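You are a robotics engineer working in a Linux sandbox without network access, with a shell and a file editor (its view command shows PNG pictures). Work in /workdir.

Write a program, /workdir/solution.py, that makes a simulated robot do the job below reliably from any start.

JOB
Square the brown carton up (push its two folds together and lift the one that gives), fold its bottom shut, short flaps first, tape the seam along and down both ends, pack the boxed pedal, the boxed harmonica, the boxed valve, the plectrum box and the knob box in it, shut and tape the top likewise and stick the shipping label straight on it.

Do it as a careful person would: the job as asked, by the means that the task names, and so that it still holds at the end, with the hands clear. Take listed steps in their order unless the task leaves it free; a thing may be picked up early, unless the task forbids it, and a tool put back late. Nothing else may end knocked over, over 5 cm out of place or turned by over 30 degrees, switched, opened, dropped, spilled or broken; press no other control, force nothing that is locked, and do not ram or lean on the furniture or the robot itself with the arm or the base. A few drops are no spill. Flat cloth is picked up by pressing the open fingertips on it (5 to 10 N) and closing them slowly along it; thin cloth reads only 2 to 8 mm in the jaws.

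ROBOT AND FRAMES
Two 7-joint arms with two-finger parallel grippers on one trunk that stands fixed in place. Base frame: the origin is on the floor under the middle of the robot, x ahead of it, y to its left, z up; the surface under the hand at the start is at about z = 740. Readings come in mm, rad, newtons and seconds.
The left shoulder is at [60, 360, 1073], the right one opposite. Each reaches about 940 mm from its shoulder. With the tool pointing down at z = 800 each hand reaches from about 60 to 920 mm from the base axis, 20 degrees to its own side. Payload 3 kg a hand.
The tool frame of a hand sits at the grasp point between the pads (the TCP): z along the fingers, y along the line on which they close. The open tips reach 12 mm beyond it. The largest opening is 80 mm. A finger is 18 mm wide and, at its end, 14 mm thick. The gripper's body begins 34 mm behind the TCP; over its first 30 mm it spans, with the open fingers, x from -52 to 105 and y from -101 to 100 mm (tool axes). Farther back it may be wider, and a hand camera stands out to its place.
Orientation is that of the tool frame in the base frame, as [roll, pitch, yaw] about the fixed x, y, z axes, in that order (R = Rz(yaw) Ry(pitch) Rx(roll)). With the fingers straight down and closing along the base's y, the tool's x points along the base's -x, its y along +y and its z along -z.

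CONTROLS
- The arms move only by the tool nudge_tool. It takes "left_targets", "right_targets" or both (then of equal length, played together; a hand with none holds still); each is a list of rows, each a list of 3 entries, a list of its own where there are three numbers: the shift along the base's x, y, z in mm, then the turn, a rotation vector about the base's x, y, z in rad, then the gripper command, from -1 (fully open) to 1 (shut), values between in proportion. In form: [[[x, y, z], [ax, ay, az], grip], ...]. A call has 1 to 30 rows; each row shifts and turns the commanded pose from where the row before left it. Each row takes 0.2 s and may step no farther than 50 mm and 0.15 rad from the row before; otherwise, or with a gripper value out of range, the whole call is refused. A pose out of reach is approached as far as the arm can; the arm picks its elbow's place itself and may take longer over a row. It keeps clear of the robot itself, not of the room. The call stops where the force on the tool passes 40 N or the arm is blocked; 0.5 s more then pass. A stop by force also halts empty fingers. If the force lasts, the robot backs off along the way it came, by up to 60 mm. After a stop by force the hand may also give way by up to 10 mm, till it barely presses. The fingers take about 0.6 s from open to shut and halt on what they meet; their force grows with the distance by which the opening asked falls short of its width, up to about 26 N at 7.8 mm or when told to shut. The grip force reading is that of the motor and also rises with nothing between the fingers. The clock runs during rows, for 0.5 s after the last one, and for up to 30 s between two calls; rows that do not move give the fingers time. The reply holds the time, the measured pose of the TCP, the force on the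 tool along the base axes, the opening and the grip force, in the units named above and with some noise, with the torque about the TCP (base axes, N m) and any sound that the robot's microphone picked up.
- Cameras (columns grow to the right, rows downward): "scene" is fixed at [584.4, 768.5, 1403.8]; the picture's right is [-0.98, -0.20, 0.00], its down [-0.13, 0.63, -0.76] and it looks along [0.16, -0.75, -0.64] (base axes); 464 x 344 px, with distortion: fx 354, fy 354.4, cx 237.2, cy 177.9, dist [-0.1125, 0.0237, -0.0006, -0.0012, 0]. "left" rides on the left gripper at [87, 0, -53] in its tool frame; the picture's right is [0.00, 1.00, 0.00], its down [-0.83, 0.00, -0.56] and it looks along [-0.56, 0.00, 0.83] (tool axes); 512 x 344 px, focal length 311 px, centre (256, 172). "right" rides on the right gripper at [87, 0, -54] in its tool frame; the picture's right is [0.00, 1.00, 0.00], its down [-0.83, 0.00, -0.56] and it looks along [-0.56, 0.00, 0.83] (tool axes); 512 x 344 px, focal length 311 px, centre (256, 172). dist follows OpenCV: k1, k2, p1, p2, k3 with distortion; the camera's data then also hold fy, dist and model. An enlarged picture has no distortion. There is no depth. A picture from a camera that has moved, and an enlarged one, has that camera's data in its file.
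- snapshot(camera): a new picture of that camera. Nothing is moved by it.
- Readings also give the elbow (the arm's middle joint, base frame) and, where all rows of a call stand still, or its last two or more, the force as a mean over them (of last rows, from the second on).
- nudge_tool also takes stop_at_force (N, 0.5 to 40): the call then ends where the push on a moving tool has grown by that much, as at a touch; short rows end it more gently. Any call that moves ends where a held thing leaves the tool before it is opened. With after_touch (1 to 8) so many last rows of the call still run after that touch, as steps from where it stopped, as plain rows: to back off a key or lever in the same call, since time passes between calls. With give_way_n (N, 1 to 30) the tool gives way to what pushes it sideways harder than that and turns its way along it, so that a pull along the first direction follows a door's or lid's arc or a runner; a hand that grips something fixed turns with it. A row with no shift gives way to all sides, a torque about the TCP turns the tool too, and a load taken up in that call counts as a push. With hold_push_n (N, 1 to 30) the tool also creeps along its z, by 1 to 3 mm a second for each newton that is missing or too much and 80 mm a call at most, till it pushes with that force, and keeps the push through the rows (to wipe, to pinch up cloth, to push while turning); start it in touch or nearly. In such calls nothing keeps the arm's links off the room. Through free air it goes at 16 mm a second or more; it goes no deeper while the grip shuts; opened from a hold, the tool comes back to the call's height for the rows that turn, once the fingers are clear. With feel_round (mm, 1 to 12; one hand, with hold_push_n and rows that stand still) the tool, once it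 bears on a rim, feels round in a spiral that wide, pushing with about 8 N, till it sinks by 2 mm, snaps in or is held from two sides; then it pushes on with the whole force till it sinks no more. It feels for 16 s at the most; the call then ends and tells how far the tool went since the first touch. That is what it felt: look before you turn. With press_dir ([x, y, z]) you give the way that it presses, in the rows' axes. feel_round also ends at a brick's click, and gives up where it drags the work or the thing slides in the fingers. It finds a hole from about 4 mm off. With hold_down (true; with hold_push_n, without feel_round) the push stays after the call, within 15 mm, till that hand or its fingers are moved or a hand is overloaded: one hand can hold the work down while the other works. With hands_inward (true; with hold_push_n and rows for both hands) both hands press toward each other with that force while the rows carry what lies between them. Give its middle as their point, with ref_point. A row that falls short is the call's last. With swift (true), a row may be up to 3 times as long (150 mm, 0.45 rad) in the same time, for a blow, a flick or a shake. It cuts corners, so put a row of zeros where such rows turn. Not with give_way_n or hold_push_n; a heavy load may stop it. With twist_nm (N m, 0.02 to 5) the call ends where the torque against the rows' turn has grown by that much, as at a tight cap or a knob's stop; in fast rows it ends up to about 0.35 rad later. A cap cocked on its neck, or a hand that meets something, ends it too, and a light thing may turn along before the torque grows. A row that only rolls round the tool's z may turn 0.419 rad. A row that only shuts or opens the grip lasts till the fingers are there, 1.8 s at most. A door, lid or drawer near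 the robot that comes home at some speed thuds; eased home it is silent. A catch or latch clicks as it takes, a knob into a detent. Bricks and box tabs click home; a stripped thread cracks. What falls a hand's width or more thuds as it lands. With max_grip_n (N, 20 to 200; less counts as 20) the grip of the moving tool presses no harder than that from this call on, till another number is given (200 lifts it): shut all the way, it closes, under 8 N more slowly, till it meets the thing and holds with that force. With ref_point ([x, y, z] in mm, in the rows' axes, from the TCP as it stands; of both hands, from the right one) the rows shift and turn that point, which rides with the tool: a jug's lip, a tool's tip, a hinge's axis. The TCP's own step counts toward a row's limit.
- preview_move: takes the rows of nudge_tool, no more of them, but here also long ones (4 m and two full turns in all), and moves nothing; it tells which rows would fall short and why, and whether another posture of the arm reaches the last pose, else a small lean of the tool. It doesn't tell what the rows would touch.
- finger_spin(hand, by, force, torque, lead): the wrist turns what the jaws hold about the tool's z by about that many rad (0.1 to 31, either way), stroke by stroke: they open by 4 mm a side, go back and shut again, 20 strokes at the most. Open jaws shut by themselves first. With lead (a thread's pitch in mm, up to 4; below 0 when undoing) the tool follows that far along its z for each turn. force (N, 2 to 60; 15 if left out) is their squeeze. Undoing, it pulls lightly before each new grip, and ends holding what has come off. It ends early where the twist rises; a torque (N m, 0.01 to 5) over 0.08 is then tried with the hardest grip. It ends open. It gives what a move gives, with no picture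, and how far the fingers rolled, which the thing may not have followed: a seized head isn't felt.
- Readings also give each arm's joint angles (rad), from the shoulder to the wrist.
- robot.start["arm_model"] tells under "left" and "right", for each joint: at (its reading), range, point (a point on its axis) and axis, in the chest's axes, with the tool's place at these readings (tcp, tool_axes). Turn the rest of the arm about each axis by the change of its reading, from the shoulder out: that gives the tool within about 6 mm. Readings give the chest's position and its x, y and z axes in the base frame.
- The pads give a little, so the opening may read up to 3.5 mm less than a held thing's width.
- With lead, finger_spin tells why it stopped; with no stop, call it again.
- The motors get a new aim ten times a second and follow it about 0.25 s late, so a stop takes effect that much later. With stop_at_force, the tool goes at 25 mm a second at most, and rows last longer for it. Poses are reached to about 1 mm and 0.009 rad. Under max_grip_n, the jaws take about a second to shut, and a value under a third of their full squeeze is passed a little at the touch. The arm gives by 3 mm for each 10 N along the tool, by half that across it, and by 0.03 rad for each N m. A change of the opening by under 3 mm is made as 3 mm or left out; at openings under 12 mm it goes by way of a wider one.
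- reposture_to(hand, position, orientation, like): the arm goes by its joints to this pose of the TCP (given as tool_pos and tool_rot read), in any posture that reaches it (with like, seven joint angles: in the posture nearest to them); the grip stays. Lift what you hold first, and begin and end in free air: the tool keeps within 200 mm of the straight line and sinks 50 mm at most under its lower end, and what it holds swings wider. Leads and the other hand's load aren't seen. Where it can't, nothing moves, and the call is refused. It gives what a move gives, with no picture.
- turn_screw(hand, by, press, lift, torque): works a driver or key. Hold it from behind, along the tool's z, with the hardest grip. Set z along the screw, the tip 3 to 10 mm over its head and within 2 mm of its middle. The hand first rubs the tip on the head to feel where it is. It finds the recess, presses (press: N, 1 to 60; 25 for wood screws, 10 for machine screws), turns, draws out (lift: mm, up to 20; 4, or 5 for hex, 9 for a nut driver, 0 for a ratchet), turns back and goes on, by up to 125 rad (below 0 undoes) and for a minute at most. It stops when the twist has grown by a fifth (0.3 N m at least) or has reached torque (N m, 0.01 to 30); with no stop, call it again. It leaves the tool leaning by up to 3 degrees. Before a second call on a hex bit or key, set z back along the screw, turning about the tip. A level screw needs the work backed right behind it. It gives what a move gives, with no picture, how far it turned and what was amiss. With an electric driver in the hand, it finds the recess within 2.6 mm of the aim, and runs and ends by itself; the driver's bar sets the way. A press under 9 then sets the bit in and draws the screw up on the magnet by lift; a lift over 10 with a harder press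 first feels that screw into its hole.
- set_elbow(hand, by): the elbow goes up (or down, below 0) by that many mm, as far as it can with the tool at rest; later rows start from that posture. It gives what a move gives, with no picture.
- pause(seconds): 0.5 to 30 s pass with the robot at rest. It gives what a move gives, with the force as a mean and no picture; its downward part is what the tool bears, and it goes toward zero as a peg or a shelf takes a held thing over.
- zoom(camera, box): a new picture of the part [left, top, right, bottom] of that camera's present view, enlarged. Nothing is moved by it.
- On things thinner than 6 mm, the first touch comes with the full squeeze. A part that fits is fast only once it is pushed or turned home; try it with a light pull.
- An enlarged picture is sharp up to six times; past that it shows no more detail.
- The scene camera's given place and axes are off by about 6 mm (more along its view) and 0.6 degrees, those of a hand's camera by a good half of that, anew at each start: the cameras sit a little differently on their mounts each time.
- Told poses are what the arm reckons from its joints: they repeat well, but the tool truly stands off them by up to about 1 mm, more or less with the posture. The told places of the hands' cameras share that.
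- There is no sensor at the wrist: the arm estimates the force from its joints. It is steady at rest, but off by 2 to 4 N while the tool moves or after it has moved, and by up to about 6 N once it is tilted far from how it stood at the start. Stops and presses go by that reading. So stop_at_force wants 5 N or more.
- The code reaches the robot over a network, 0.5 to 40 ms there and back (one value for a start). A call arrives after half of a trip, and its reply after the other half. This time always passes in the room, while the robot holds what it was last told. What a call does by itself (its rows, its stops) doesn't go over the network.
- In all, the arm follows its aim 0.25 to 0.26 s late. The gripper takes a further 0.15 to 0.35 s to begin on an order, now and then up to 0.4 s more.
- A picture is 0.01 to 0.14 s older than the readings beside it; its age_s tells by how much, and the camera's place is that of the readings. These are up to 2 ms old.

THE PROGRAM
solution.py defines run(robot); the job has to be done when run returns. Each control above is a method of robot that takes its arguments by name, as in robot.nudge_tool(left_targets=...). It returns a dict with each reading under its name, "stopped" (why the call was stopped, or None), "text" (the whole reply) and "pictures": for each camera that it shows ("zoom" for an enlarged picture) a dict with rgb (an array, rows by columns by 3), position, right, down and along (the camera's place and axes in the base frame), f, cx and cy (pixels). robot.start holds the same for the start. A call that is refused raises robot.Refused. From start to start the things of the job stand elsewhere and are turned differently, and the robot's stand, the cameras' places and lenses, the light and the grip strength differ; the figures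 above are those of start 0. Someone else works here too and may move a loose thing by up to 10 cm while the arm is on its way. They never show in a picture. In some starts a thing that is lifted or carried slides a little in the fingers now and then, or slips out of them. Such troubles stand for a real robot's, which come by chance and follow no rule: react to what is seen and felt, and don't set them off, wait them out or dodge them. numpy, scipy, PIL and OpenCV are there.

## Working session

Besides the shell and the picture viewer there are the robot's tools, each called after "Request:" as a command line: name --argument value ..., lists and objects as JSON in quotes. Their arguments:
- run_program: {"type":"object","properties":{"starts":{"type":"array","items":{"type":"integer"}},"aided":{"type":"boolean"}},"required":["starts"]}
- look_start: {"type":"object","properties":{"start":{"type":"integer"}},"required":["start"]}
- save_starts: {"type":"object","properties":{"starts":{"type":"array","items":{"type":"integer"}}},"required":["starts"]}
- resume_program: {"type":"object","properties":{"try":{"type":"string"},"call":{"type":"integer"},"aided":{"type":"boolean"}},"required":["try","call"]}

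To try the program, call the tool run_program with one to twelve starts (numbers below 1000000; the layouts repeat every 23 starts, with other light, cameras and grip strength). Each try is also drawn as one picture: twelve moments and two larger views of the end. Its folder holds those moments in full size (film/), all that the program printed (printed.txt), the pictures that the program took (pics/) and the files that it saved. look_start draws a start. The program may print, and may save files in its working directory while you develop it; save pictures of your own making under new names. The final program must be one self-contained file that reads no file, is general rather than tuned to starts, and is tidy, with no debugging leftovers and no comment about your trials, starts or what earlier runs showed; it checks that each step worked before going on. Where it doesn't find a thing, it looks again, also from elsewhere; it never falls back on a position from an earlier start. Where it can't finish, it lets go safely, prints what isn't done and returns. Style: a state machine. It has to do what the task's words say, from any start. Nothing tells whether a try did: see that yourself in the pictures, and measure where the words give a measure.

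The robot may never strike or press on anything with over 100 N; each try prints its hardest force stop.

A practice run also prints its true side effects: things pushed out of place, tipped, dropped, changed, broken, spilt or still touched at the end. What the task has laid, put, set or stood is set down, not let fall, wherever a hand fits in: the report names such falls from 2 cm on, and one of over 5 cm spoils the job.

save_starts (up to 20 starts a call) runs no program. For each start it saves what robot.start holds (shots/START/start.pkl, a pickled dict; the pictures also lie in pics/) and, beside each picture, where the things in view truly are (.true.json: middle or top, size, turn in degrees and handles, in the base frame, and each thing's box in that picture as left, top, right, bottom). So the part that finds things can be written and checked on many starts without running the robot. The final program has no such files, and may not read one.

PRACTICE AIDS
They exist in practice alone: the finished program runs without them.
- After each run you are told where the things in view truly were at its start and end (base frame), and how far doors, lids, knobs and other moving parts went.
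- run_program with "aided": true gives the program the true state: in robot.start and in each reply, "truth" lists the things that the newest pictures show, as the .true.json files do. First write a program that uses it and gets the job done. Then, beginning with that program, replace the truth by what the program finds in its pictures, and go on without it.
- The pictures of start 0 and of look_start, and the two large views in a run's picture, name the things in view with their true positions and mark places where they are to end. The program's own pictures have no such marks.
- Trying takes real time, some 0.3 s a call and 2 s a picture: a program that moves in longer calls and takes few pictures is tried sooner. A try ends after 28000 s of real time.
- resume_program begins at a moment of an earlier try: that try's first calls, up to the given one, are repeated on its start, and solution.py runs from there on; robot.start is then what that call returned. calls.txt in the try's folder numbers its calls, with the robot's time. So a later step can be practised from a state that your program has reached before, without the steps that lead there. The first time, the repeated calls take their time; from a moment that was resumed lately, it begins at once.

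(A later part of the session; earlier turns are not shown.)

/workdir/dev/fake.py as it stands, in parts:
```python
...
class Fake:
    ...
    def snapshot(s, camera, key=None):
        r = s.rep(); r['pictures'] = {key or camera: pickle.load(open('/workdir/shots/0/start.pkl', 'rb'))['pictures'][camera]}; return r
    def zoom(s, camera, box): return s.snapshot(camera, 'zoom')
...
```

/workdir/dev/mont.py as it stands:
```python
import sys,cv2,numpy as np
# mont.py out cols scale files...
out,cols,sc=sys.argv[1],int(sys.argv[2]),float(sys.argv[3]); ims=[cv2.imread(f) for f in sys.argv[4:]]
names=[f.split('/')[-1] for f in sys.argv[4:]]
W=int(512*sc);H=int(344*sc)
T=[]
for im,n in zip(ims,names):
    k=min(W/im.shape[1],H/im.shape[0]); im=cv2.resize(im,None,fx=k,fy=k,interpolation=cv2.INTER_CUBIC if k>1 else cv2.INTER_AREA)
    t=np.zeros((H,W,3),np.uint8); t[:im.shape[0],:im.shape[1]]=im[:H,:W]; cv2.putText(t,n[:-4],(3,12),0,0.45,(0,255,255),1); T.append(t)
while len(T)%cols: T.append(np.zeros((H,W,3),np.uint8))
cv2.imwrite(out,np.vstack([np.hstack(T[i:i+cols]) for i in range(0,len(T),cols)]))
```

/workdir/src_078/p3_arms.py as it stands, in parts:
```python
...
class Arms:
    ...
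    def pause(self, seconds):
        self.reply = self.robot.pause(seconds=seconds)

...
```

```bash
cd /workdir && sed -n 1,420p src/p4_things.py
```

```text
# ---------------------------------------------------------------------------- the things of the job

def rectangle(half_x, half_y, z, length):
    corners = [(half_x, half_y, z), (-half_x, half_y, z), (-half_x, -half_y, z), (half_x, -half_y, z)]
    return cut_up(zip(corners, corners[1:] + corners[:1]), length)


def circle(z, radius, count):
    points = [(radius * cosd(angle), radius * sind(angle), z) for angle in np.linspace(0, 360, count + 1)]
    return np.array(list(zip(points, points[1:])))


def flat_outline(length):
    """Edges and slots of the flat carton about its middle; its folds lie to the left and right."""
    def point(x, y):
        return x, y, np.interp(y, (35, 185), (752.5, 747.3))

    edges = [(point(-47, 185.3), point(47, 185.3)), (point(-50, -185.7), point(50, -185.7))]
    for sign in (1, -1):
        for hinge, tip, right, left in ((50.5, 126.7, -182.4, 32.8), (47, 122.8, 37.2, 182)):
            edges.append((point(sign * tip, right), point(sign * tip, left)))
            edges += [(point(sign * (hinge + 4), y), point(sign * (tip - 2), y)) for y in (right, left)]
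    return cut_up(edges, length)


def gun_outline(up):
    """The edges of the tape gun that show from this direction.

    Its own frame has the middle of the roll in the origin, the roller ahead, the hub on top and the plate underneath.
    """
    def handle(sides, front):
        end = np.linspace(*(vec(-187.5, *side) for side in sides), 7)[[1, -2]]
        return np.vstack([cut_up([((-182, *side), (front, *side)) for side in sides], 20), [end]])

    if up[2] > 0.7:
        return np.vstack([circle(27, 36.5, 16), circle(27, 54.8, 20), handle([(-16, 14), (-37.5, 14)], -70)])
    if up[2] < -0.7:
        plate = [(x, y, -27) for x, y in ((114, -58), (35, 11), (-75, 11), (-75, -45), (66, -60), (108, -70))]
        return np.vstack([cut_up(zip(plate, plate[1:]), 22), circle(-24, 36.5, 16)[1:7], circle(-24, 54.8, 20)[1:9],
                          handle([(-16, -10), (-37.5, -10)], -82)])
    rims, y = np.vstack([circle(z, 54.8, 20) for z in (-24, 24)]), -26.7 + 7 * np.sign(up[1])
    return np.vstack([rims[rims.mean(1) @ up > 10], handle([(y, -14), (y, 18)], -82)])


# How the gun can rest: its axes and the height of its roll's middle. It belongs on its plate.
GUN_RESTS = {"plate": (np.eye(3), 767), "hub": (rot(X, 180), 766),
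             "roll": (rot(Y, -21.6) @ rot(X, -90), 795), "roller": (rot(Y, -6.6) @ rot(X, 90), 799)}
GUN_OUTLINE = gun_outline(Z) + 767 * Z
GUN_SHAPE = np.vstack([gun_outline(Z), gun_outline(-Z)])[:, 0] * vec(1, 1, 0)
GUN_TAIL = vec(-189, -26.7, 2)
GUN_GRIP = vec(-69, -26.7, 770)        # with a finger against the roll, which keeps the gun from twisting
GUN_SLANT = 17.4                        # of the fingers on the handle, so that its tail rests on the hand
ROLLER = vec(-167.9, -33.3, 53.3)       # middle of the gun's roller, in the frame of the tool that holds it
BOARD_LEVEL = 746.0
FLOOR_LEVEL = 743.5                     # in the middle of the upright carton
BENCH_LEVEL = 880.0                     # of the benches at both ends of the table
LABEL_LEVEL = 815.0
LABEL_ASIDE = 36.0                      # of the stuck label's middle from the seam
SHUT = (90, 90, 90, 90)                 # angles of the flaps under the tape
AJAR = (90, 90, 45, 45)                 # and as they spring back without it
CORNERS = np.array(list(itertools.product((-0.5, 0.5), repeat=3)))

# Logarithms of red / green and green / blue, less those of the carton.
COLOURS = {"card": (0.03, 0.05), "pale": (-0.2, -0.28), "red": (0.72, -0.19), "teal": (-0.72, -0.3),
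           "yellow": (-0.03, 0.85), "orange": (0.36, 0.6), "blue": (-0.52, -0.78)}


@dataclass(frozen=True)
class Goods:
    name: str
    size: tuple
    colour: str


GOODS = PEDAL, HARMONICA, VALVE, PLECTRUMS, KNOBS = (
    Goods("boxed pedal", (100, 50, 36), "teal"), Goods("boxed harmonica", (105, 30, 22), "red"),
    Goods("boxed valve", (72, 26, 26), "yellow"), Goods("plectrum box", (42, 36, 20), "orange"),
    Goods("knob box", (42, 40, 24), "blue"))

# The goods are stacked in the middle, where the hand fits in and no flap sweeps. For each: how far it lies
# toward the near end from the pedal, how far to the left of the seam, and how high it may reach.
PACKING = {PEDAL: (0, 10, 790), HARMONICA: (-14, 10, 812), VALVE: (13, 10, 816),
           PLECTRUMS: (1, -12, 838), KNOBS: (1, 33, 838)}


@dataclass(frozen=True)
class Block:
    centre: np.ndarray
    axes: np.ndarray
    size: tuple

    def placed(self, points):
        return self.centre + points @ self.axes.T

    def corners(self):
        return self.placed(CORNERS * self.size)

    def pieces(self):
        return self.placed(block_outline(self.size))

    def gap(self, points):
        """How far the nearest of the points stays outside."""
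        return (np.abs((points - self.centre) @ self.axes) - vec(*self.size) / 2).max(-1).min()

    def top(self):
        return self.corners()[:, 2].max()

    def resting_on(self, levels):
        """The block laid flat on the nearest of the levels, if it all but lies there."""
        z = min((level + self.size[2] / 2 for level in levels), key=lambda z: abs(z - self.centre[2] - 2))
        if abs(z - self.centre[2] - 2) > 15 or self.axes[2, 2] < cosd(12):
            return self
        return Block(vec(*self.centre[:2], z), frame(Z, x=self.axes[:, 0]), self.size)

    def hides(self, points, eye):
        start, ray = (points - self.centre) @ self.axes, (eye - points) @ self.axes + 1e-9
        half = vec(*self.size) / 2 - 0.3
        enter, leave = np.sort([(-half - start) / ray, (half - start) / ray], axis=0)
        return np.maximum(enter.max(1), 0) < np.minimum(leave.min(1), 1)


@functools.cache
def block_outline(size):
    edges = [(a * size, b * size) for a, b in itertools.combinations(CORNERS, 2) if np.sum(a != b) == 1]
    return cut_up([(a + (b - a) * 0.04, b + (a - b) * 0.04) for a, b in edges if math.dist(a, b) > 10], max(size) / 4)


def in_sight(pieces, blocks, eye):
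    return ~np.any([block.hides(pieces.mean(1), eye) for block in blocks], axis=0)


@dataclass(frozen=True)
class Carton:
    """The opened carton. Its stance is "lying" (open toward the robot), "bottom up" or "upright".

    flaps are the angles of the near, far, left and right upper flap: 0 upright, 90 shut, below 0 spread.
    skew is what the corners lack of a right angle.
    """
    x: float
    y: float
    yaw: float
    stance: str
    flaps: tuple = (0, 0, 0, 0)
    skew: float = 0

    @property
    def near(self):
        return rot(Z, self.yaw) @ -X

    @property
    def left(self):
        return rot(Z, self.yaw) @ Y

    @property
    def shut(self):
        return self.flaps == SHUT

    @property
    def rim(self):
        return TABLE + (103 if self.stance == "upright" else 177)

    def point(self, near, left, up):
        """A point given from the middle of the rim."""
        return vec(self.x, self.y, self.rim + up) + near * self.near + left * self.left

    def on_flap(self, outward, angle, radius, proud):
        """The point radius from the hinge of the flap on the outward side and proud of its middle plane."""
        half, height = (111.75, -4) if abs(outward @ self.near) > 0.7 else (76.7, 0)
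        return (self.point(0, 0, height) + outward * (half - radius * sind(angle) + proud * cosd(angle))
                + Z * (radius * cosd(angle) + proud * sind(angle)))

    def blocks(self):
        """The four upper flaps, the walls, the lower flaps and, on a shut carton, the tape.

        A lying carton has its flaps in line with its walls, and each of its sides is one block.
        """
        axes, middle = rot(Z, self.yaw), self.point(0, 0, -50.5)
        if self.stance == "lying":
            axes, middle[2] = axes @ np.column_stack([-Y, Z, -X]), TABLE + 1.75 + 76.75 * cosd(self.skew)
        across, up = axes @ vec(sind(self.skew), cosd(self.skew), 0), axes[:, 2]
        sides = [(sign * 111.75 * axes[:, 0], across, 150, 47) for sign in (-1, 1)]
        sides += [(sign * 76.75 * across, axes[:, 0], 220, 50.5) for sign in (1, -1)]
        upper, walls, lower = [], [], []
        for (offset, along, width, half), angle in zip(sides, self.flaps):
            outward = unit(offset - along * (offset @ along))
            size = (width - 3, 2 * half + 151.6, 3.5) if self.stance == "lying" else (width, 2 * half, 3.5)
            walls.append(Block(middle + offset, np.column_stack([along, up, outward]), size))
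            for flaps, end, fold in ((upper, up, angle), (lower, -up, 90 if self.stance == "upright" else 0)):
                away = end * cosd(fold) - outward * sind(fold)
                flaps.append(Block(middle + offset + half * end + 38.3 * away,
                                   np.column_stack([along, away, np.cross(along, away)]), (width - 6, 75, 3.5)))
        tape = [Block(self.point(0, 0, -29), axes, (228, 48, 63))] if self.shut else []
        return walls if self.stance == "lying" else upper + walls + lower + tape

    def bounds(self):
        turn = rot(Z, self.yaw)
        corners = np.vstack([block.corners() for block in self.blocks()]) @ turn
        return Block(turn @ (corners.min(0) + corners.max(0)) / 2, turn, tuple(np.ptp(corners, axis=0)))


# ---------------------------------------------------------------------------- finding them

def camera_aim(hand, target, distance, tilt, bearing, turn):
    """The aim that puts the camera at distance from target, tilted from above toward bearing.

    A bearing of 0 is the robot's side and 90 its left; turn is that of the hand about the vertical.
    """
    mounted = np.column_stack([Y, vec(-0.826, 0, -0.5636), vec(-0.5636, 0, 0.826)])
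    homeward = unit((shoulder(hand) - target) * vec(1, 1, 0))
    for give in np.arange(0, 1.5, 0.03):
        back = unit(vec(-cosd(bearing) * sind(tilt), sind(bearing) * sind(tilt), cosd(tilt)) + give * homeward)
        camera = frame(-back, x=np.cross(rot(Z, turn) @ X, -back))
        axes = Rotation.from_matrix(camera @ mounted.T).as_matrix()
        aim = Aim(target + distance * back - axes @ vec(87, 0, -53.5), axes, 80)
        if in_reach(hand, aim):
            break
    return aim


def hull_of(pixels):
    return cv2.convexHull(pixels.astype(np.float32))


def overlap(hull, pixels):
    """Shared area of a hull and that of the pixels, as a share of the area that they cover."""
    other = hull_of(pixels)
    shared = cv2.intersectConvexConvex(hull, other)[0]
    return shared / (cv2.contourArea(hull) + cv2.contourArea(other) - shared)


class Eyes:
    """Finds the things of the job with the hands' cameras."""

    def __init__(self, arms):
        self.arms = arms
        self.mount = {hand: np.zeros(6) for hand in SIDE}
        self.brown = {}

    def snap(self, hand):
        self.arms.settle(hand)
        return View(self.arms.robot.snapshot(camera=hand)["pictures"][hand], self.mount[hand])

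    def look(self, hand, target, distance, tilt, bearing, turn):
        aim, now = camera_aim(hand, target, distance, tilt, bearing, turn), self.arms.aim[hand]
        rise = aim.at[2] - now.at[2]
        corner = leaned(hand, now.moved(rise * Z) if rise > 0 else aim.moved(-rise * Z))
        self.arms.move(hand, *([corner] if min(aim.at[2], now.at[2]) < 1030 else []), aim)
        return self.snap(hand)

    def fit(self, views, pieces, pose):
        """Pose (x, y, yaw) and support of an outline that lies about at pose."""
        return adjust(views, lambda trial: [view.project(placed(pieces, trial)) for view in views], pose, vec(4, 4, 2))

    def patches(self, hand, view, colour):
        """Hulls of the patches of one colour."""
        tint = cv2.GaussianBlur(view.channels, (0, 0), 0.8)[..., 1:] / 2 - self.brown[hand]
        nearest = np.linalg.norm(tint[:, :, None] - vec(*COLOURS.values()), axis=-1).argmin(-1)
        mask = ((nearest == list(COLOURS).index(colour)) & (view.channels[..., 0] > 3.2)).astype(np.uint8)
        thin = 3 if colour == "orange" else 2       # red beside yellow blurs into a line of orange
        square = np.ones((thin, thin), np.uint8)
        mask = cv2.dilate(cv2.erode(mask, square, anchor=(0, 0)), square, anchor=(thin - 1, thin - 1))
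        count, labels = cv2.connectedComponents(cv2.dilate(mask, np.ones((3, 3), np.uint8)))
        found = [np.argwhere((labels == label) & (mask > 0))[:, ::-1] for label in range(1, count)]
        return [hull_of(pixels) for pixels in found if len(pixels) > 60]

    def flat(self, guess):
        """Pose of the flat carton, looked for around the guess and then to either side of it."""
        for aside in (0, 150, -150):
            view = self.look("left", vec(guess[0], guess[1] + aside, TABLE), 470, 8, 0, -180)
            _, pose = search(view, flat_outline(70), vec(guess[0], guess[1] + aside, 0), 140, 35, 5, 12)
            pose, support = self.fit([view], flat_outline(35), pose)
            if support > 0.5:
                return pose
        raise Setback("the flat carton is not to be seen")

    def calibrate(self, hand, flat):
        """Learn how a camera sits, and how it sees brown, from three sides of the flat carton."""
        side, middle, pieces = SIDE[hand], vec(flat[0], flat[1], 750), flat_outline(35)
        self.mount[hand] = np.zeros(6)
        views = [self.look(hand, middle - 25 * X, 380, 0, 0, -180 * side),
                 self.look(hand, middle, 420, 25, 70 * side, -90 * side),
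                 self.look(hand, middle, 380, 32, 0, 0)]
        corners, seen = rectangle(110, 170, 750, 400)[:, 0], []
        for view in views:
            pose = search(view, pieces, flat, 15, 2)[1]

            def strokes(mount):
                view.remount(mount)
                return [view.project(placed(pieces, pose))]

            mount, support = adjust([view], strokes, np.zeros(6), vec(4, 4, 6, 0.4, 0.4, 0.4), (4, 3, 2, 1.5))
            if support < 0.6:
                raise Setback(f"the {hand} camera does not see the flat carton where it was")
            view.remount(mount)
            seen.append(view.project(placed(corners, pose)))

        def misses(values):
            for view in views:
                view.remount(values[3:])
            pixels = [view.project(placed(corners, values[:3])) for view in views]
            return np.r_[np.ravel(np.subtract(pixels, seen)), values[3:6] / 4, values[6:] / 0.25]

        values = least_squares(misses, np.r_[flat, np.zeros(6)]).x
        if np.abs(misses(values)).max() > 4:
            raise Setback("the flat carton moved between two pictures")
        self.mount[hand] = values[3:]
        spots = placed(vec(*itertools.product(range(-40, 41, 5), range(-120, 121, 5), [750])), flat)
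        self.brown[hand] = np.median(views[0].sample(views[0].channels, views[0].project(spots)), axis=0)[1:] / 2
        return values[:3]

    def board(self, flat):
        """Pose of the board with the goods, to the left of the flat carton, and of the table's corner beside it."""
        rim = np.vstack([rectangle(155, 85, 749, 50), rectangle(151, 81, 749, 50)])
        edges = cut_up([((0, -4, TABLE), (0, -250, TABLE)), ((190, 0, TABLE), (4, 0, TABLE))], 25)
        inward = 7 * np.cross(Z, unit(edges[:, 1] - edges[:, 0]))
        corners = vec(*itertools.product(flat[0] - np.arange(40, 330, 4), flat[1] + np.arange(330, 590, 4), [0]))
        for bearing, distance in ((0, 430), (0, 520), (90, 520)):
            view = self.look("left", vec(flat[0], flat[1] + 330, TABLE), distance, 14, bearing, -90)
            warmth = cv2.blur(view.channels[..., 1:].sum(-1), (5, 5))       # the table is browner than the floor
            inner, outer = (view.project(corners[:, None] + edges.mean(1) + side * inward) for side in (1, -1))
            steps = np.clip(view.sample(warmth, inner) - view.sample(warmth, outer), -0.3, 0.3)
            rough = corners[(steps * view.shows(inner) * view.shows(outer)).sum(1).argmax()]
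            corner, backing = self.fit([view], edges, search(view, edges, rough, 9, 2)[1])
            board, support = self.fit([view], rim, search(view, rim, corner + vec(205, -140, 0), 55, 20, 4, 12)[1])
            if min(support, backing) > 0.4:
                return board, corner
        raise Setback("the goods board is not to be seen near the table's corner")

    def gun(self, guess):
        """Pose of the tape gun, which has to lie on its plate."""
        for aside, distance in ((0, 330), (0, 480), (150, 480)):
            view = self.look("right", vec(guess[0] - 40, guess[1] + aside, 780), distance, 12, 0, 90)
            hulls = self.patches("right", view, "red")
            for hull in hulls:
                spots = view.on_level(hull[:, 0], 794)[:, :2].astype(np.float32)
                (x, y), radius = cv2.minEnclosingCircle(spots)
                if 28 < radius < 48 and cv2.contourArea(spots) > 2.2 * radius ** 2:
                    pose, support = self.fit([view], GUN_OUTLINE, search(view, GUN_OUTLINE, vec(x, y, 0), 6, 180)[1])
                    handle = view.project(placed(GUN_TAIL + vec(70, 0, 779), pose)).tolist()
                    if support > 0.6 and any(cv2.pointPolygonTest(other, handle, False) > 0 for other in hulls):
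                        return vec(pose[0], pose[1], wrapped(pose[2], 360))
        raise Setback("the tape gun is not to be seen lying on the table")

    def fallen_gun(self, place):
        """The block that the gun's roll fills, in the gun's axes, however it has come to rest around this place."""
        for aside in (60, -130, 250):
            first = self.look("right", vec(place[0] + 30, place[1] + aside, 780), 480, 12, 0, 90)
            rough = guess_gun(first, self.patches("right", first, "red"))
            if rough:
                middle = rough.placed(vec(-50, -15, 0))
                views = [self.look("right", middle, 380, tilt, -90, 90) for tilt in (0, 30)]
                guesses = [rough, *(guess_gun(view, self.patches("right", view, "red")) for view in views)]
                gun, support = max((fit_gun(views, guess) for guess in guesses if guess), key=lambda fit: fit[1])
                if support > 0.5:
                    return gun
        raise Setback("the tape gun is not to be seen on the table")

    def gun_lies_at(self, pose):
        """Whether the right camera, from where it is, shows the gun's hub in its place."""
        view = self.snap("right")
        hub = view.project(placed(circle(794, 36.5, 16)[:, 0], pose))
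        return any(overlap(hull, hub) > 0.6 for hull in self.patches("right", view, "red"))

    def label(self, guess, distance):
        """Pose of the label on its feeder; its free end points back along its x."""
        for further, bearing in ((0, 40), (100, 0), (200, 80)):
            view = self.look("right", vec(*guess[:2], LABEL_LEVEL), distance + further, 18, bearing, 90)
            pose, support = fit_label(view, LABEL_LEVEL, vec(guess[0], guess[1], 0), 140, 50)
            if support > 0.55:
                return pose
        raise Setback("the label is not to be seen on its feeder")

    def label_lies_at(self, pose):
        """Whether the right camera, from where it is, shows the white label on its dark feeder."""
        view = self.snap("right")
        spots = view.project(placed(rectangle(30, 20, LABEL_LEVEL, 5)[:, 0], pose))
        return np.median(view.sample(view.channels[..., 0], spots)) > np.median(view.channels[..., 0]) + 0.45

    def stuck_label(self, carton):
        """Pose of the label on the shut carton."""
        guess = vec(*carton.point(0, LABEL_ASIDE, 0)[:2], carton.yaw)
        for tilt, bearing in ((10, 90), (30, 0)):
            view = self.look("left", vec(*guess[:2], carton.rim), 280, tilt, bearing, -90)
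            pose, support = fit_label(view, carton.rim + 2, guess, 48, 25)
            if support > 0.55:
                return pose
        raise Setback("the label is not to be seen on the carton")

    def carton(self, guess):
        """The opened carton, with the angles of its flaps and corners."""
        def seen_before(carton):
            return any(math.dist((carton.x, carton.y), (other.x, other.y)) < 7 and abs(carton.yaw - other.yaw) < 2.5
                       for other in found)

        middle = vec(guess.x, guess.y, 830 if guess.stance == "lying" else guess.rim - 20)
        found, guesses = [], [guess]
        if min(guess.flaps[2:]) > 30:       # the long flaps are folded, and the tape may or may not hold them
            guesses.append(replace(guess, flaps=AJAR if guess.shut else SHUT))
        for distance, bearing, reach, turn in ((380, 40, 21, 6), (450, 10, 120, 30), (420, 70, 120, 90)):
            views = [self.look("left", middle, distance, 10, 90, -90),
                     self.look("left", middle, distance, 45, bearing, -bearing)]
            fits = [fit_carton(views, trial, reach, turn) for trial in guesses]
            fits += [fit_carton(views, other, 6, 2) for other in found]
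            carton, support = max(fits, key=lambda fit: fit[1] + 0.05 * seen_before(fit[0]))
            if support > (0.4 if seen_before(carton) else 0.55):
                return carton
            found.append(carton)
            if guess.stance == "lying":
                guesses = [replace(guess, skew=skew) for skew in (0, 30, 62)]
        raise Setback("the carton is not to be seen as it should stand")

    def goods(self, item, places):
        """The block that an item fills; it is looked for at each of the places in turn."""
        for place, tilt in itertools.chain(zip(places, itertools.repeat(18)), zip(places, itertools.repeat(50))):
            first = self.look("left", place, 380, tilt, 0, 0)
            for hull in self.likely(first, item, place):
                spot = first.on_level(hull[:, 0].mean(0), place[2])
                second = self.look("left", spot, 255, 18, 90, -90)
                for other in self.likely(second, item, spot):
                    block = fit_goods([first, second], [hull, other], item, spot)
```

```bash
cd /workdir && cat > solution.py <<'E'
def run(robot):
    print(robot.start["text"])
    print(robot.pause(seconds=1)["text"])
    robot.snapshot(camera="left")
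    robot.snapshot(camera="right")
    robot.zoom(camera="scene", box=[120, 80, 320, 230])
E
cat dev/tail2.py | head -80
```

```text
# ---- development only
import sys, time
np.set_printoptions(precision=4, suppress=True, linewidth=100000)
array = np.array
class Spy:
    def __init__(s, robot):
        s.r = robot; s.start = robot.start; s.Refused = robot.Refused; s.n = 0; s.truth = {}; s.known = {}; s.pics = []; s.t = 0; s.trace = open('trace.txt', 'w')
    def __getattr__(s, name):
        def call(**kw):
            rep = getattr(s.r, name)(**kw); s.n += 1; s.t = rep.get('time_s', s.t)
            if name == 'snapshot':
                s.pics.append((s.n, kw['camera']))
                for t in rep.get('truth') or []: s.truth[t['name']] = s.known[t['name']] = t
            fr = sys._getframe(1)
            while fr and not isinstance(fr.f_locals.get('self'), Job): fr = fr.f_back
            hands = [h for h in SIDE if h + '_targets' in kw] or list(SIDE)
            extra = [l for l in rep['text'].split('\n') if l.split(':')[0] not in rep and l.strip()]
            if 'left_tool_pos' in rep and name != 'snapshot':
                print(s.n + BASE, '%.0fs' % s.t, fr and '%s:%d' % (fr.f_code.co_name, fr.f_lineno - OFFSET), name[:3], *['%s%s F%s o%.1f g%.0f q%s' % (h[0], np.round(rep[h + '_tool_pos']).astype(int), np.round(rep[h + '_force']).astype(int), rep[h + '_opening'], rep[h + '_finger_force'], np.round(rep[h + '_joint angles'], 2)) for h in hands], (rep['stopped'] or '')[:100], *[l[:200] for l in extra], file=s.trace, flush=True)
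            return rep
        return call
def fmt(v): return ','.join('%.0f' % x if abs(x) >= 10 else '%.1f' % x for x in np.ravel(v))
def true_of(spy, name, args, got):
    T = spy.truth; c = T.get('brown carton')
    if name in ('flat', 'calibrate') and c: return vec(*placed(vec(0, -75, 0), (*c['centre'][:2], c['yaw'] + 90))[:2], c['yaw'] + 90)
    if name == 'gun' and 'red tape gun' in T: g = T['red tape gun']; return vec(*placed(vec(35, 11, 0), (*g['centre'][:2], g['yaw']))[:2], g['yaw'])
    if name in ('label', 'stuck_label') and 'shipping label' in T: g = T['shipping label']; return vec(*g['centre'][:2], wrapped(g['yaw'] + 90, 180))
    if name == 'board' and 'goods board' in T: g = T['goods board']; return vec(*g['centre'][:2], wrapped(g['yaw'] + 90, 180))
    if name == 'goods' and args[0].name in T: g = T[args[0].name]; return Block(vec(*g['centre']), rot(Z, g['yaw']) @ rot(X, g['tilt'] if g['tilt'] < 30 else 0), args[0].size)
    if name == 'carton' and c:
        k = args[0]; p = vec(*c['centre'])
        if k.stance == 'lying':
            w = [T[n]['now'] for n in ('brown carton left wall',) if n in T] + [180 - T[n]['now'] for n in ('brown carton back wall',) if n in T]
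            k = replace(k, yaw=wrapped(c['yaw'] + 90, 180), skew=90 - w[0] if w else k.skew); p = p - 76.75 * sind(k.skew) * k.left
            return replace(k, x=p[0], y=p[1])
        k = replace(k, yaw=k.yaw + wrapped(c['yaw'] - k.yaw, 180)); p = p + k.left * 76.7 * np.sign((k.point(0, 0, 0) - p) @ k.left); k = replace(k, x=p[0], y=p[1]); fl = list(k.flaps)
        for n, t in T.items():
            if 'flap' in n and abs(t['pivot'][2] - k.rim) < 20:
                d = vec(*t['pivot']) - k.point(0, 0, 0); a = vec(*t['axis'])
                fl[(0 if d @ k.near > 0 else 1) if abs(a @ k.left) > .7 else (2 if d @ k.left > 0 else 3)] = t['now']
        return replace(k, flaps=tuple(fl))
def numbers(v):
    if isinstance(v, tuple) and len(v) == 2: v = v[0]
    if isinstance(v, Carton): return vec(v.x, v.y, v.yaw, *(v.flaps if v.stance != 'lying' else ()), v.skew)
    if isinstance(v, Block): return vec(*v.centre, wrapped(math.degrees(math.atan2(v.axes[1, 0], v.axes[0, 0])), 180), math.degrees(math.acos(min(1, v.axes[2, 2]))))
    return np.ravel(np.array(v, float))
def watch(name):
    inner = getattr(Eyes, name)
    def outer(self, *args):
        spy = self.arms.robot; spy.truth = {}; spy.pics = []; t0 = time.process_time(); before = {k: v.copy() for k, v in self.mount.items()}; got = trouble = None
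        try: got = inner(self, *args)
        except Setback as e: trouble = e
        truth = true_of(spy, name, args, got); bad = got is None; text = 'FAIL' if bad else fmt(numbers(got))
        if truth is not None:
            if got is not None:
                err = numbers(got) - numbers(truth)
                if name == 'goods': err[3] = wrapped(err[3], 180)
                bad = np.abs(err).max() > 6; text += ' err ' + fmt(err) if np.abs(err).max() > 2.5 else ''
            else: text += ' true ' + fmt(numbers(truth))
        if name == 'fallen_gun':
            if got: text = fmt(got.centre) + ' x ' + fmt(got.axes[:, 0] * 10) + ' z ' + fmt(got.axes[:, 2] * 10) + ' bbox ' + fmt(got.placed(vec(-35, -11, 2)))
            g = spy.truth.get('red tape gun'); text += ' true %s yaw %.0f tilt %.0f' % (fmt(g['centre']), g['yaw'], g['tilt']) if g else ''
        if name == 'board' and got: text += ' corner ' + fmt(got[1])
        if name not in ('lies_at', 'gun_lies_at') or not got: print('     see', name, args[0].name if 'goods' in name else '', text, 'BAD' * int(bad), '#%d' % (spy.pics[0][0] + BASE) if spy.pics else '', 'x%d' % len(spy.pics), file=LOG, flush=True)
        if name != 'table_edge': print(repr(dict(name=name, args=args, pics=spy.pics, mount=before, brown=self.brown, truth=truth, cpu=time.process_time() - t0)).replace('\n', ''), file=VLOG, flush=True)
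        if CHEAT and truth is not None and name in ('carton', 'goods', 'stuck_label') and bad: return truth
        if CHEAT and name == 'tape_cover': return 1, 1, 1
        if CHEAT and name.endswith('lies_at'): return True
        if trouble: raise trouble
        return got
    setattr(Eyes, name, outer)
for _n in ('flat', 'calibrate', 'board', 'gun', 'label', 'carton', 'goods', 'tape_cover', 'stuck_label', 'lies_at', 'gun_lies_at', 'fallen_gun', 'label_lies_at'): watch(_n)
STATES = 'survey align square overbend stand turn turn_upright fetch_back spread_long spread_short fold_short fold_long tidy_gun rescue_gun topple_gun drag_gun lay_gun take_gun tape return_gun check_tape pick stow put_back take_label stick_label press_label'.split()
class Stop(Exception): pass
def log_state(name):
    inner = getattr(Job, name)
    @functools.wraps(inner)
    def outer(self):
```

Request:
resume_program --try "078_start110" --call 48

```text
start 110: the program ran to its end; ended at 99 s after 4 calls; force stops 0; side effects: order carton right is still touched; order carton back is still touched; order carton left is still touched; picture: runs/079_start110/film.png
truly, at the start (base frame, mm): brown carton middle [722.0, 60.0, 742.0], turned -96.0 degrees; boxed pedal middle [824.0, 299.0, 764.0], turned -88.0 degrees; brown carton inside top [678.0, 65.0, 818.0], turned -96.0 degrees; boxed harmonica middle [744.0, 296.0, 757.0], turned -88.0 degrees; boxed valve middle [674.0, 294.0, 759.0], turned -88.0 degrees; plectrum box middle [603.0, 334.0, 756.0], turned -88.0 degrees; knob box middle [605.0, 250.0, 758.0], turned -88.0 degrees; shipping label middle [778.0, -458.0, 815.0], turned -75.0 degrees; brown carton back bottom flap middle [618.0, -79.0,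 751.0], turned to 0.0 degrees (shut 90.0, open 0.0); brown carton back wall middle [706.0, -89.0, 751.0], turned to 178.0 degrees (shut 90.0, open 0.0); goods board middle [714.0, 295.0, 744.0], turned -88.0 degrees; red tape gun middle [727.0, -288.0, 769.0], turned 1.0 degrees; brown carton back top flap middle [794.0, -98.0, 751.0], turned to 0.0 degrees (shut 90.0, open 0.0); brown carton left bottom flap middle [642.0, 104.0, 748.0], turned to 0.0 degrees (shut 90.0, open 0.0); brown carton front bottom flap middle [634.0, 70.0, 742.0], turned to 0.0 degrees (shut 90.0, open 0.0); brown carton left wall middle [726.0, 95.0, 748.0], turned to 2.0 degrees (shut 90.0, open 0.0)
truly, at the end (base frame, mm): brown carton middle [667.0, 61.0, 742.0], turned -90.0 degrees; boxed pedal middle [824.0, 299.0, 764.0], turned -88.0 degrees; brown carton inside top [622.0, 62.0, 818.0], turned -90.0 degrees; boxed harmonica middle [744.0, 296.0, 757.0], turned -88.0 degrees; knob box middle [605.0, 250.0, 758.0], turned -88.0 degrees; shipping label middle [778.0, -458.0, 815.0], turned -75.0 degrees; brown carton left wall middle [667.0, 97.0, 748.0], turned to 2.0 degrees (shut 90.0, open 0.0); brown carton right wall middle [666.0, -124.0, 744.0], turned to 2.0 degrees (shut 90.0, open 0.0); brown carton right bottom flap middle [581.0, -123.0, 744.0], turned to 0.0 degrees (shut 90.0, open 0.0); brown carton left top flap middle [752.0, 96.0, 748.0], turned to 0.0 degrees (shut 90.0, open 0.0); brown carton left bottom flap middle [582.0, 97.0, 748.0], turned to 0.0 degrees (shut 90.0, open 0.0); brown carton back wall middle [666.0, -88.0, 751.0], turned to 178.0 degrees (shut 90.0, open 0.0); red tape gun middle [727.0, -288.0, 769.0], turned 1.0 degrees; brown carton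 right top flap middle [751.0, -124.0, 744.0], turned to -0.0 degrees (shut 90.0, open 0.0); brown carton front top flap middle [756.0, 61.0, 742.0], turned to 0.0 degrees (shut 90.0, open 0.0); brown carton back bottom flap middle [577.0, -88.0, 751.0], turned to 0.0 degrees (shut 90.0, open 0.0)
truly, parts that move: brown carton back bottom flap turns from 90 (shut) to 0 (open) degrees: 0 at the start, 0 to 0 on the way, 0 at the end; brown carton back wall turns from 90 (shut) to 0 (open) degrees: 178 at the start, 178 to 178 on the way, 178 at the end; brown carton back top flap turns from 90 (shut) to 0 (open) degrees: 0 at the start, 0 to 0 on the way, 0 at the end; brown carton left bottom flap turns from 90 (shut) to 0 (open) degrees: 0 at the start, 0 to 0 on the way, 0 at the end; brown carton front bottom flap turns from 90 (shut) to 0 (open) degrees: 0 at the start, 0 to 0.1 on the way, 0.1 at the end; brown carton left wall turns from 90 (shut) to 0 (open) degrees: 2 at the start, 2 to 2 on the way, 2 at the end; brown carton front top flap turns from 90 (shut) to 0 (open) degrees: 0 at the start, 0 to 0 on the way, 0 at the end; brown carton left top flap turns from 90 (shut) to 0 (open) degrees: 0 at the start, 0 to 0 on the way, 0 at the end
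time_s: 97.5
left_tool_pos: [668.3, 164.4, 760.0]
left_tool_rot: [3.138, 0.136, 1.564]
left_force: [-0.9, 8.4, 8.7]
left_wrist_torque: [0.34, 0.07, -0.12]
left_opening: 40.0
left_finger_force: 0.1
left_joint angles: [0.36, 0.747, -0.059, 1.847, 0.34, 0.529, -1.555]
left_elbow: [319.2, 268.3, 1249.0]
right_tool_pos: [645.3, -207.1, 757.8]
right_tool_rot: [-2.881, -0.004, -1.585]
right_force: [-0.6, -14.0, 2.1]
right_wrist_torque: [0.11, 0.15, 0.07]
right_opening: 0.0
right_finger_force: 22.7
right_joint angles: [0.442, 0.679, -0.159, 2.124, 0.093, 0.101, -1.318]
right_elbow: [302.1, -260.0, 1268.0]
left joints allow a turn about the tool's z of: [2.793, -4.014]
right joints allow a turn about the tool's z of: [4.189, -3.142]
chest position: [-0.2, -0.1, 1073.0]
chest axes: [[1.0, 0.0, 0.0002], [0.0, 1.0, 0.0001], [-0.0002, -0.0001, 1.0]]
time_s: 99.0
left_tool_pos: [668.3, 164.1, 759.9]
left_tool_rot: [3.137, 0.138, 1.565]
left_force: [-0.6, 8.1, 8.1]
left_mean force: [-0.57, 8.15, 8.11]
left_wrist_torque: [0.34, 0.05, -0.12]
left_opening: 40.0
left_finger_force: 0.0
left_joint angles: [0.36, 0.747, -0.059, 1.848, 0.342, 0.525, -1.553]
left_elbow: [319.2, 268.3, 1249.0]
right_tool_pos: [645.2, -206.8, 757.7]
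right_tool_rot: [-2.881, -0.004, -1.585]
right_force: [-0.5, -13.4, 1.9]
right_mean force: [-0.55, -13.54, 1.92]
right_wrist_torque: [0.13, 0.17, 0.09]
right_opening: 0.0
right_finger_force: 22.4
right_joint angles: [0.44, 0.679, -0.157, 2.124, 0.093, 0.101, -1.319]
right_elbow: [302.1, -260.0, 1268.0]
chest position: [-0.2, -0.1, 1073.0]
chest axes: [[1.0, 0.0, 0.0002], [0.0, 1.0, 0.0001], [-0.0002, -0.0001, 1.0]]
```

```bash
cd /workdir && ls runs/079_start110/pics && python3 dev/mont.py tmp/m.png 3 1.0 runs/079_start110/pics/*.png 2>&1 | tail -2
```

```text
066_left.json
066_left.png
067_right.json
067_right.png
068_zoom.json
068_zoom.png
```

View /workdir/tmp/m.png

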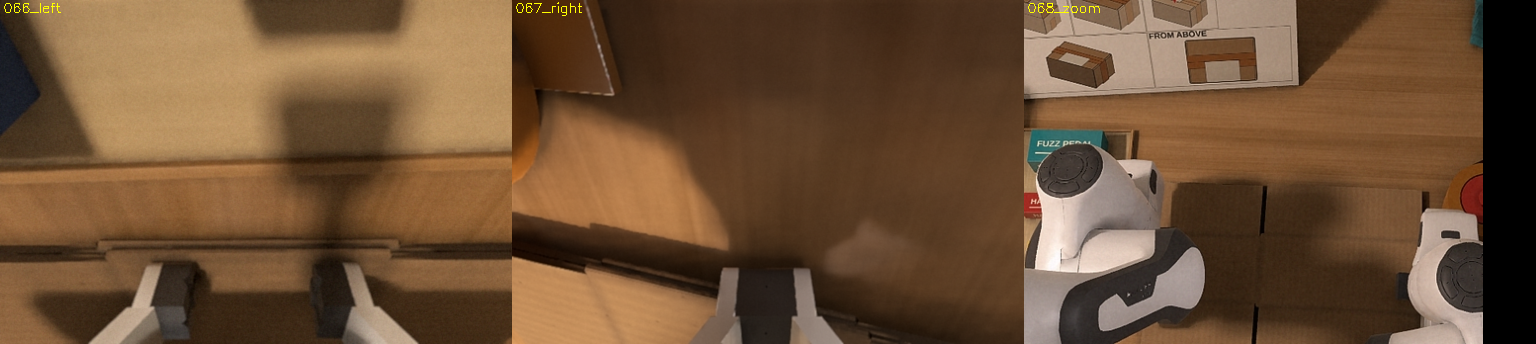

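Request:
resume_program --try "078_start110" --call 47

```text
start 110: the program ran to its end; ended at 97 s after 4 calls; force stops 0; side effects: none; picture: runs/080_start110/film.png
truly, at the start (base frame, mm): brown carton middle [722.0, 60.0, 742.0], turned -96.0 degrees; boxed pedal middle [824.0, 299.0, 764.0], turned -88.0 degrees; brown carton inside top [678.0, 65.0, 818.0], turned -96.0 degrees; boxed harmonica middle [744.0, 296.0, 757.0], turned -88.0 degrees; boxed valve middle [674.0, 294.0, 759.0], turned -88.0 degrees; plectrum box middle [603.0, 334.0, 756.0], turned -88.0 degrees; knob box middle [605.0, 250.0, 758.0], turned -88.0 degrees; shipping label middle [778.0, -458.0, 815.0], turned -75.0 degrees; brown carton back bottom flap middle [618.0, -79.0, 751.0], turned to 0.0 degrees (shut 90.0, open 0.0); brown carton back wall middle [706.0, -89.0, 751.0], turned to 178.0 degrees (shut 90.0, open 0.0); goods board middle [714.0, 295.0, 744.0], turned -88.0 degrees; red tape gun middle [727.0, -288.0, 769.0], turned 1.0 degrees; brown carton back top flap middle [794.0, -98.0, 751.0], turned to 0.0 degrees (shut 90.0, open 0.0); brown carton left bottom flap middle [642.0, 104.0, 748.0], turned to 0.0 degrees (shut 90.0, open 0.0); brown carton front bottom flap middle [634.0, 70.0, 742.0], turned to 0.0 degrees (shut 90.0, open 0.0); brown carton left wall middle [726.0, 95.0, 748.0], turned to 2.0 degrees (shut 90.0, open 0.0)
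truly, at the end (base frame, mm): brown carton middle [666.0, 55.0, 742.0], turned -90.0 degrees; boxed pedal middle [824.0, 299.0, 764.0], turned -88.0 degrees; brown carton inside top [622.0, 55.0, 818.0], turned -90.0 degrees; boxed harmonica middle [744.0, 296.0, 757.0], turned -88.0 degrees; boxed valve middle [674.0, 294.0, 759.0], turned -88.0 degrees; knob box middle [605.0, 250.0, 758.0], turned -88.0 degrees; shipping label middle [778.0, -458.0, 815.0], turned -75.0 degrees; brown carton left wall middle [666.0, 90.0, 748.0], turned to 2.0 degrees (shut 90.0, open 0.0); brown carton right wall middle [666.0, -130.0, 744.0], turned to 2.0 degrees (shut 90.0, open 0.0); brown carton right bottom flap middle [581.0, -130.0, 744.0], turned to 0.0 degrees (shut 90.0, open 0.0); brown carton left top flap middle [751.0, 90.0, 748.0], turned to 0.0 degrees (shut 90.0, open 0.0); goods board middle [714.0, 295.0, 744.0], turned -88.0 degrees; red tape gun middle [727.0, -288.0, 769.0], turned 1.0 degrees; brown carton left bottom flap middle [581.0, 90.0, 748.0], turned to 0.0 degrees (shut 90.0, open 0.0); brown carton back wall middle [666.0, -95.0, 751.0], turned to 178.0 degrees (shut 90.0, open 0.0); brown carton right top flap middle [751.0, -130.0, 744.0], turned to -0.0 degrees (shut 90.0, open 0.0)
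truly, parts that move: brown carton back bottom flap turns from 90 (shut) to 0 (open) degrees: 0 at the start, 0 to 0 on the way, 0 at the end; brown carton back wall turns from 90 (shut) to 0 (open) degrees: 178 at the start, 178 to 178 on the way, 178 at the end; brown carton back top flap turns from 90 (shut) to 0 (open) degrees: 0 at the start, 0 to 0 on the way, 0 at the end; brown carton left bottom flap turns from 90 (shut) to 0 (open) degrees: 0 at the start, 0 to 0 on the way, 0 at the end; brown carton front bottom flap turns from 90 (shut) to 0 (open) degrees: 0 at the start, 0 to 0.1 on the way, 0.1 at the end; brown carton left wall turns from 90 (shut) to 0 (open) degrees: 2 at the start, 2 to 2 on the way, 2 at the end; brown carton front top flap turns from 90 (shut) to 0 (open) degrees: 0 at the start, 0 to 0 on the way, 0 at the end; brown carton left top flap turns from 90 (shut) to 0 (open) degrees: 0 at the start, 0 to 0 on the way, 0 at the end
time_s: 95.2
left_tool_pos: [667.2, 181.2, 756.0]
left_tool_rot: [3.138, 0.143, 1.567]
left_force: [-1.8, 2.6, -0.5]
left_wrist_torque: [-0.15, -0.21, 0.24]
left_opening: 40.0
left_finger_force: 0.0
left_joint angles: [0.332, 0.744, -0.054, 1.868, 0.356, 0.515, -1.593]
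left_elbow: [321.2, 275.3, 1250.0]
right_tool_pos: [645.6, -219.9, 757.5]
right_tool_rot: [-2.88, 0.002, -1.578]
right_force: [-0.9, -0.4, 0.5]
right_wrist_torque: [0.1, 0.13, 0.11]
right_opening: 0.0
right_finger_force: 22.7
right_joint angles: [0.394, 0.672, -0.134, 2.138, 0.093, 0.086, -1.356]
right_elbow: [305.1, -270.0, 1269.0]
left joints allow a turn about the tool's z of: [2.793, -4.014]
right joints allow a turn about the tool's z of: [4.189, -3.142]
chest position: [-0.0, -0.0, 1073.0]
chest axes: [[1.0, 0.0, 0.0], [0.0, 1.0, 0.0], [0.0, 0.0, 1.0]]
time_s: 96.7
left_tool_pos: [667.1, 181.2, 756.1]
left_tool_rot: [3.138, 0.143, 1.565]
left_force: [-1.7, 2.7, -0.5]
left_mean force: [-1.68, 2.6, -0.5]
left_wrist_torque: [-0.15, -0.19, 0.24]
left_opening: 40.0
left_finger_force: 0.1
left_joint angles: [0.332, 0.744, -0.054, 1.868, 0.356, 0.513, -1.593]
left_elbow: [321.2, 275.3, 1250.0]
right_tool_pos: [645.5, -220.0, 757.5]
right_tool_rot: [-2.88, 0.002, -1.578]
right_force: [-1.0, -0.3, 0.4]
right_mean force: [-1.05, -0.34, 0.42]
right_wrist_torque: [0.1, 0.11, 0.1]
right_opening: 0.0
right_finger_force: 22.9
right_joint angles: [0.394, 0.672, -0.134, 2.138, 0.093, 0.086, -1.356]
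right_elbow: [305.1, -270.0, 1269.0]
chest position: [-0.0, -0.0, 1073.0]
chest axes: [[1.0, 0.0, 0.0], [0.0, 1.0, 0.0], [0.0, 0.0, 1.0]]
```

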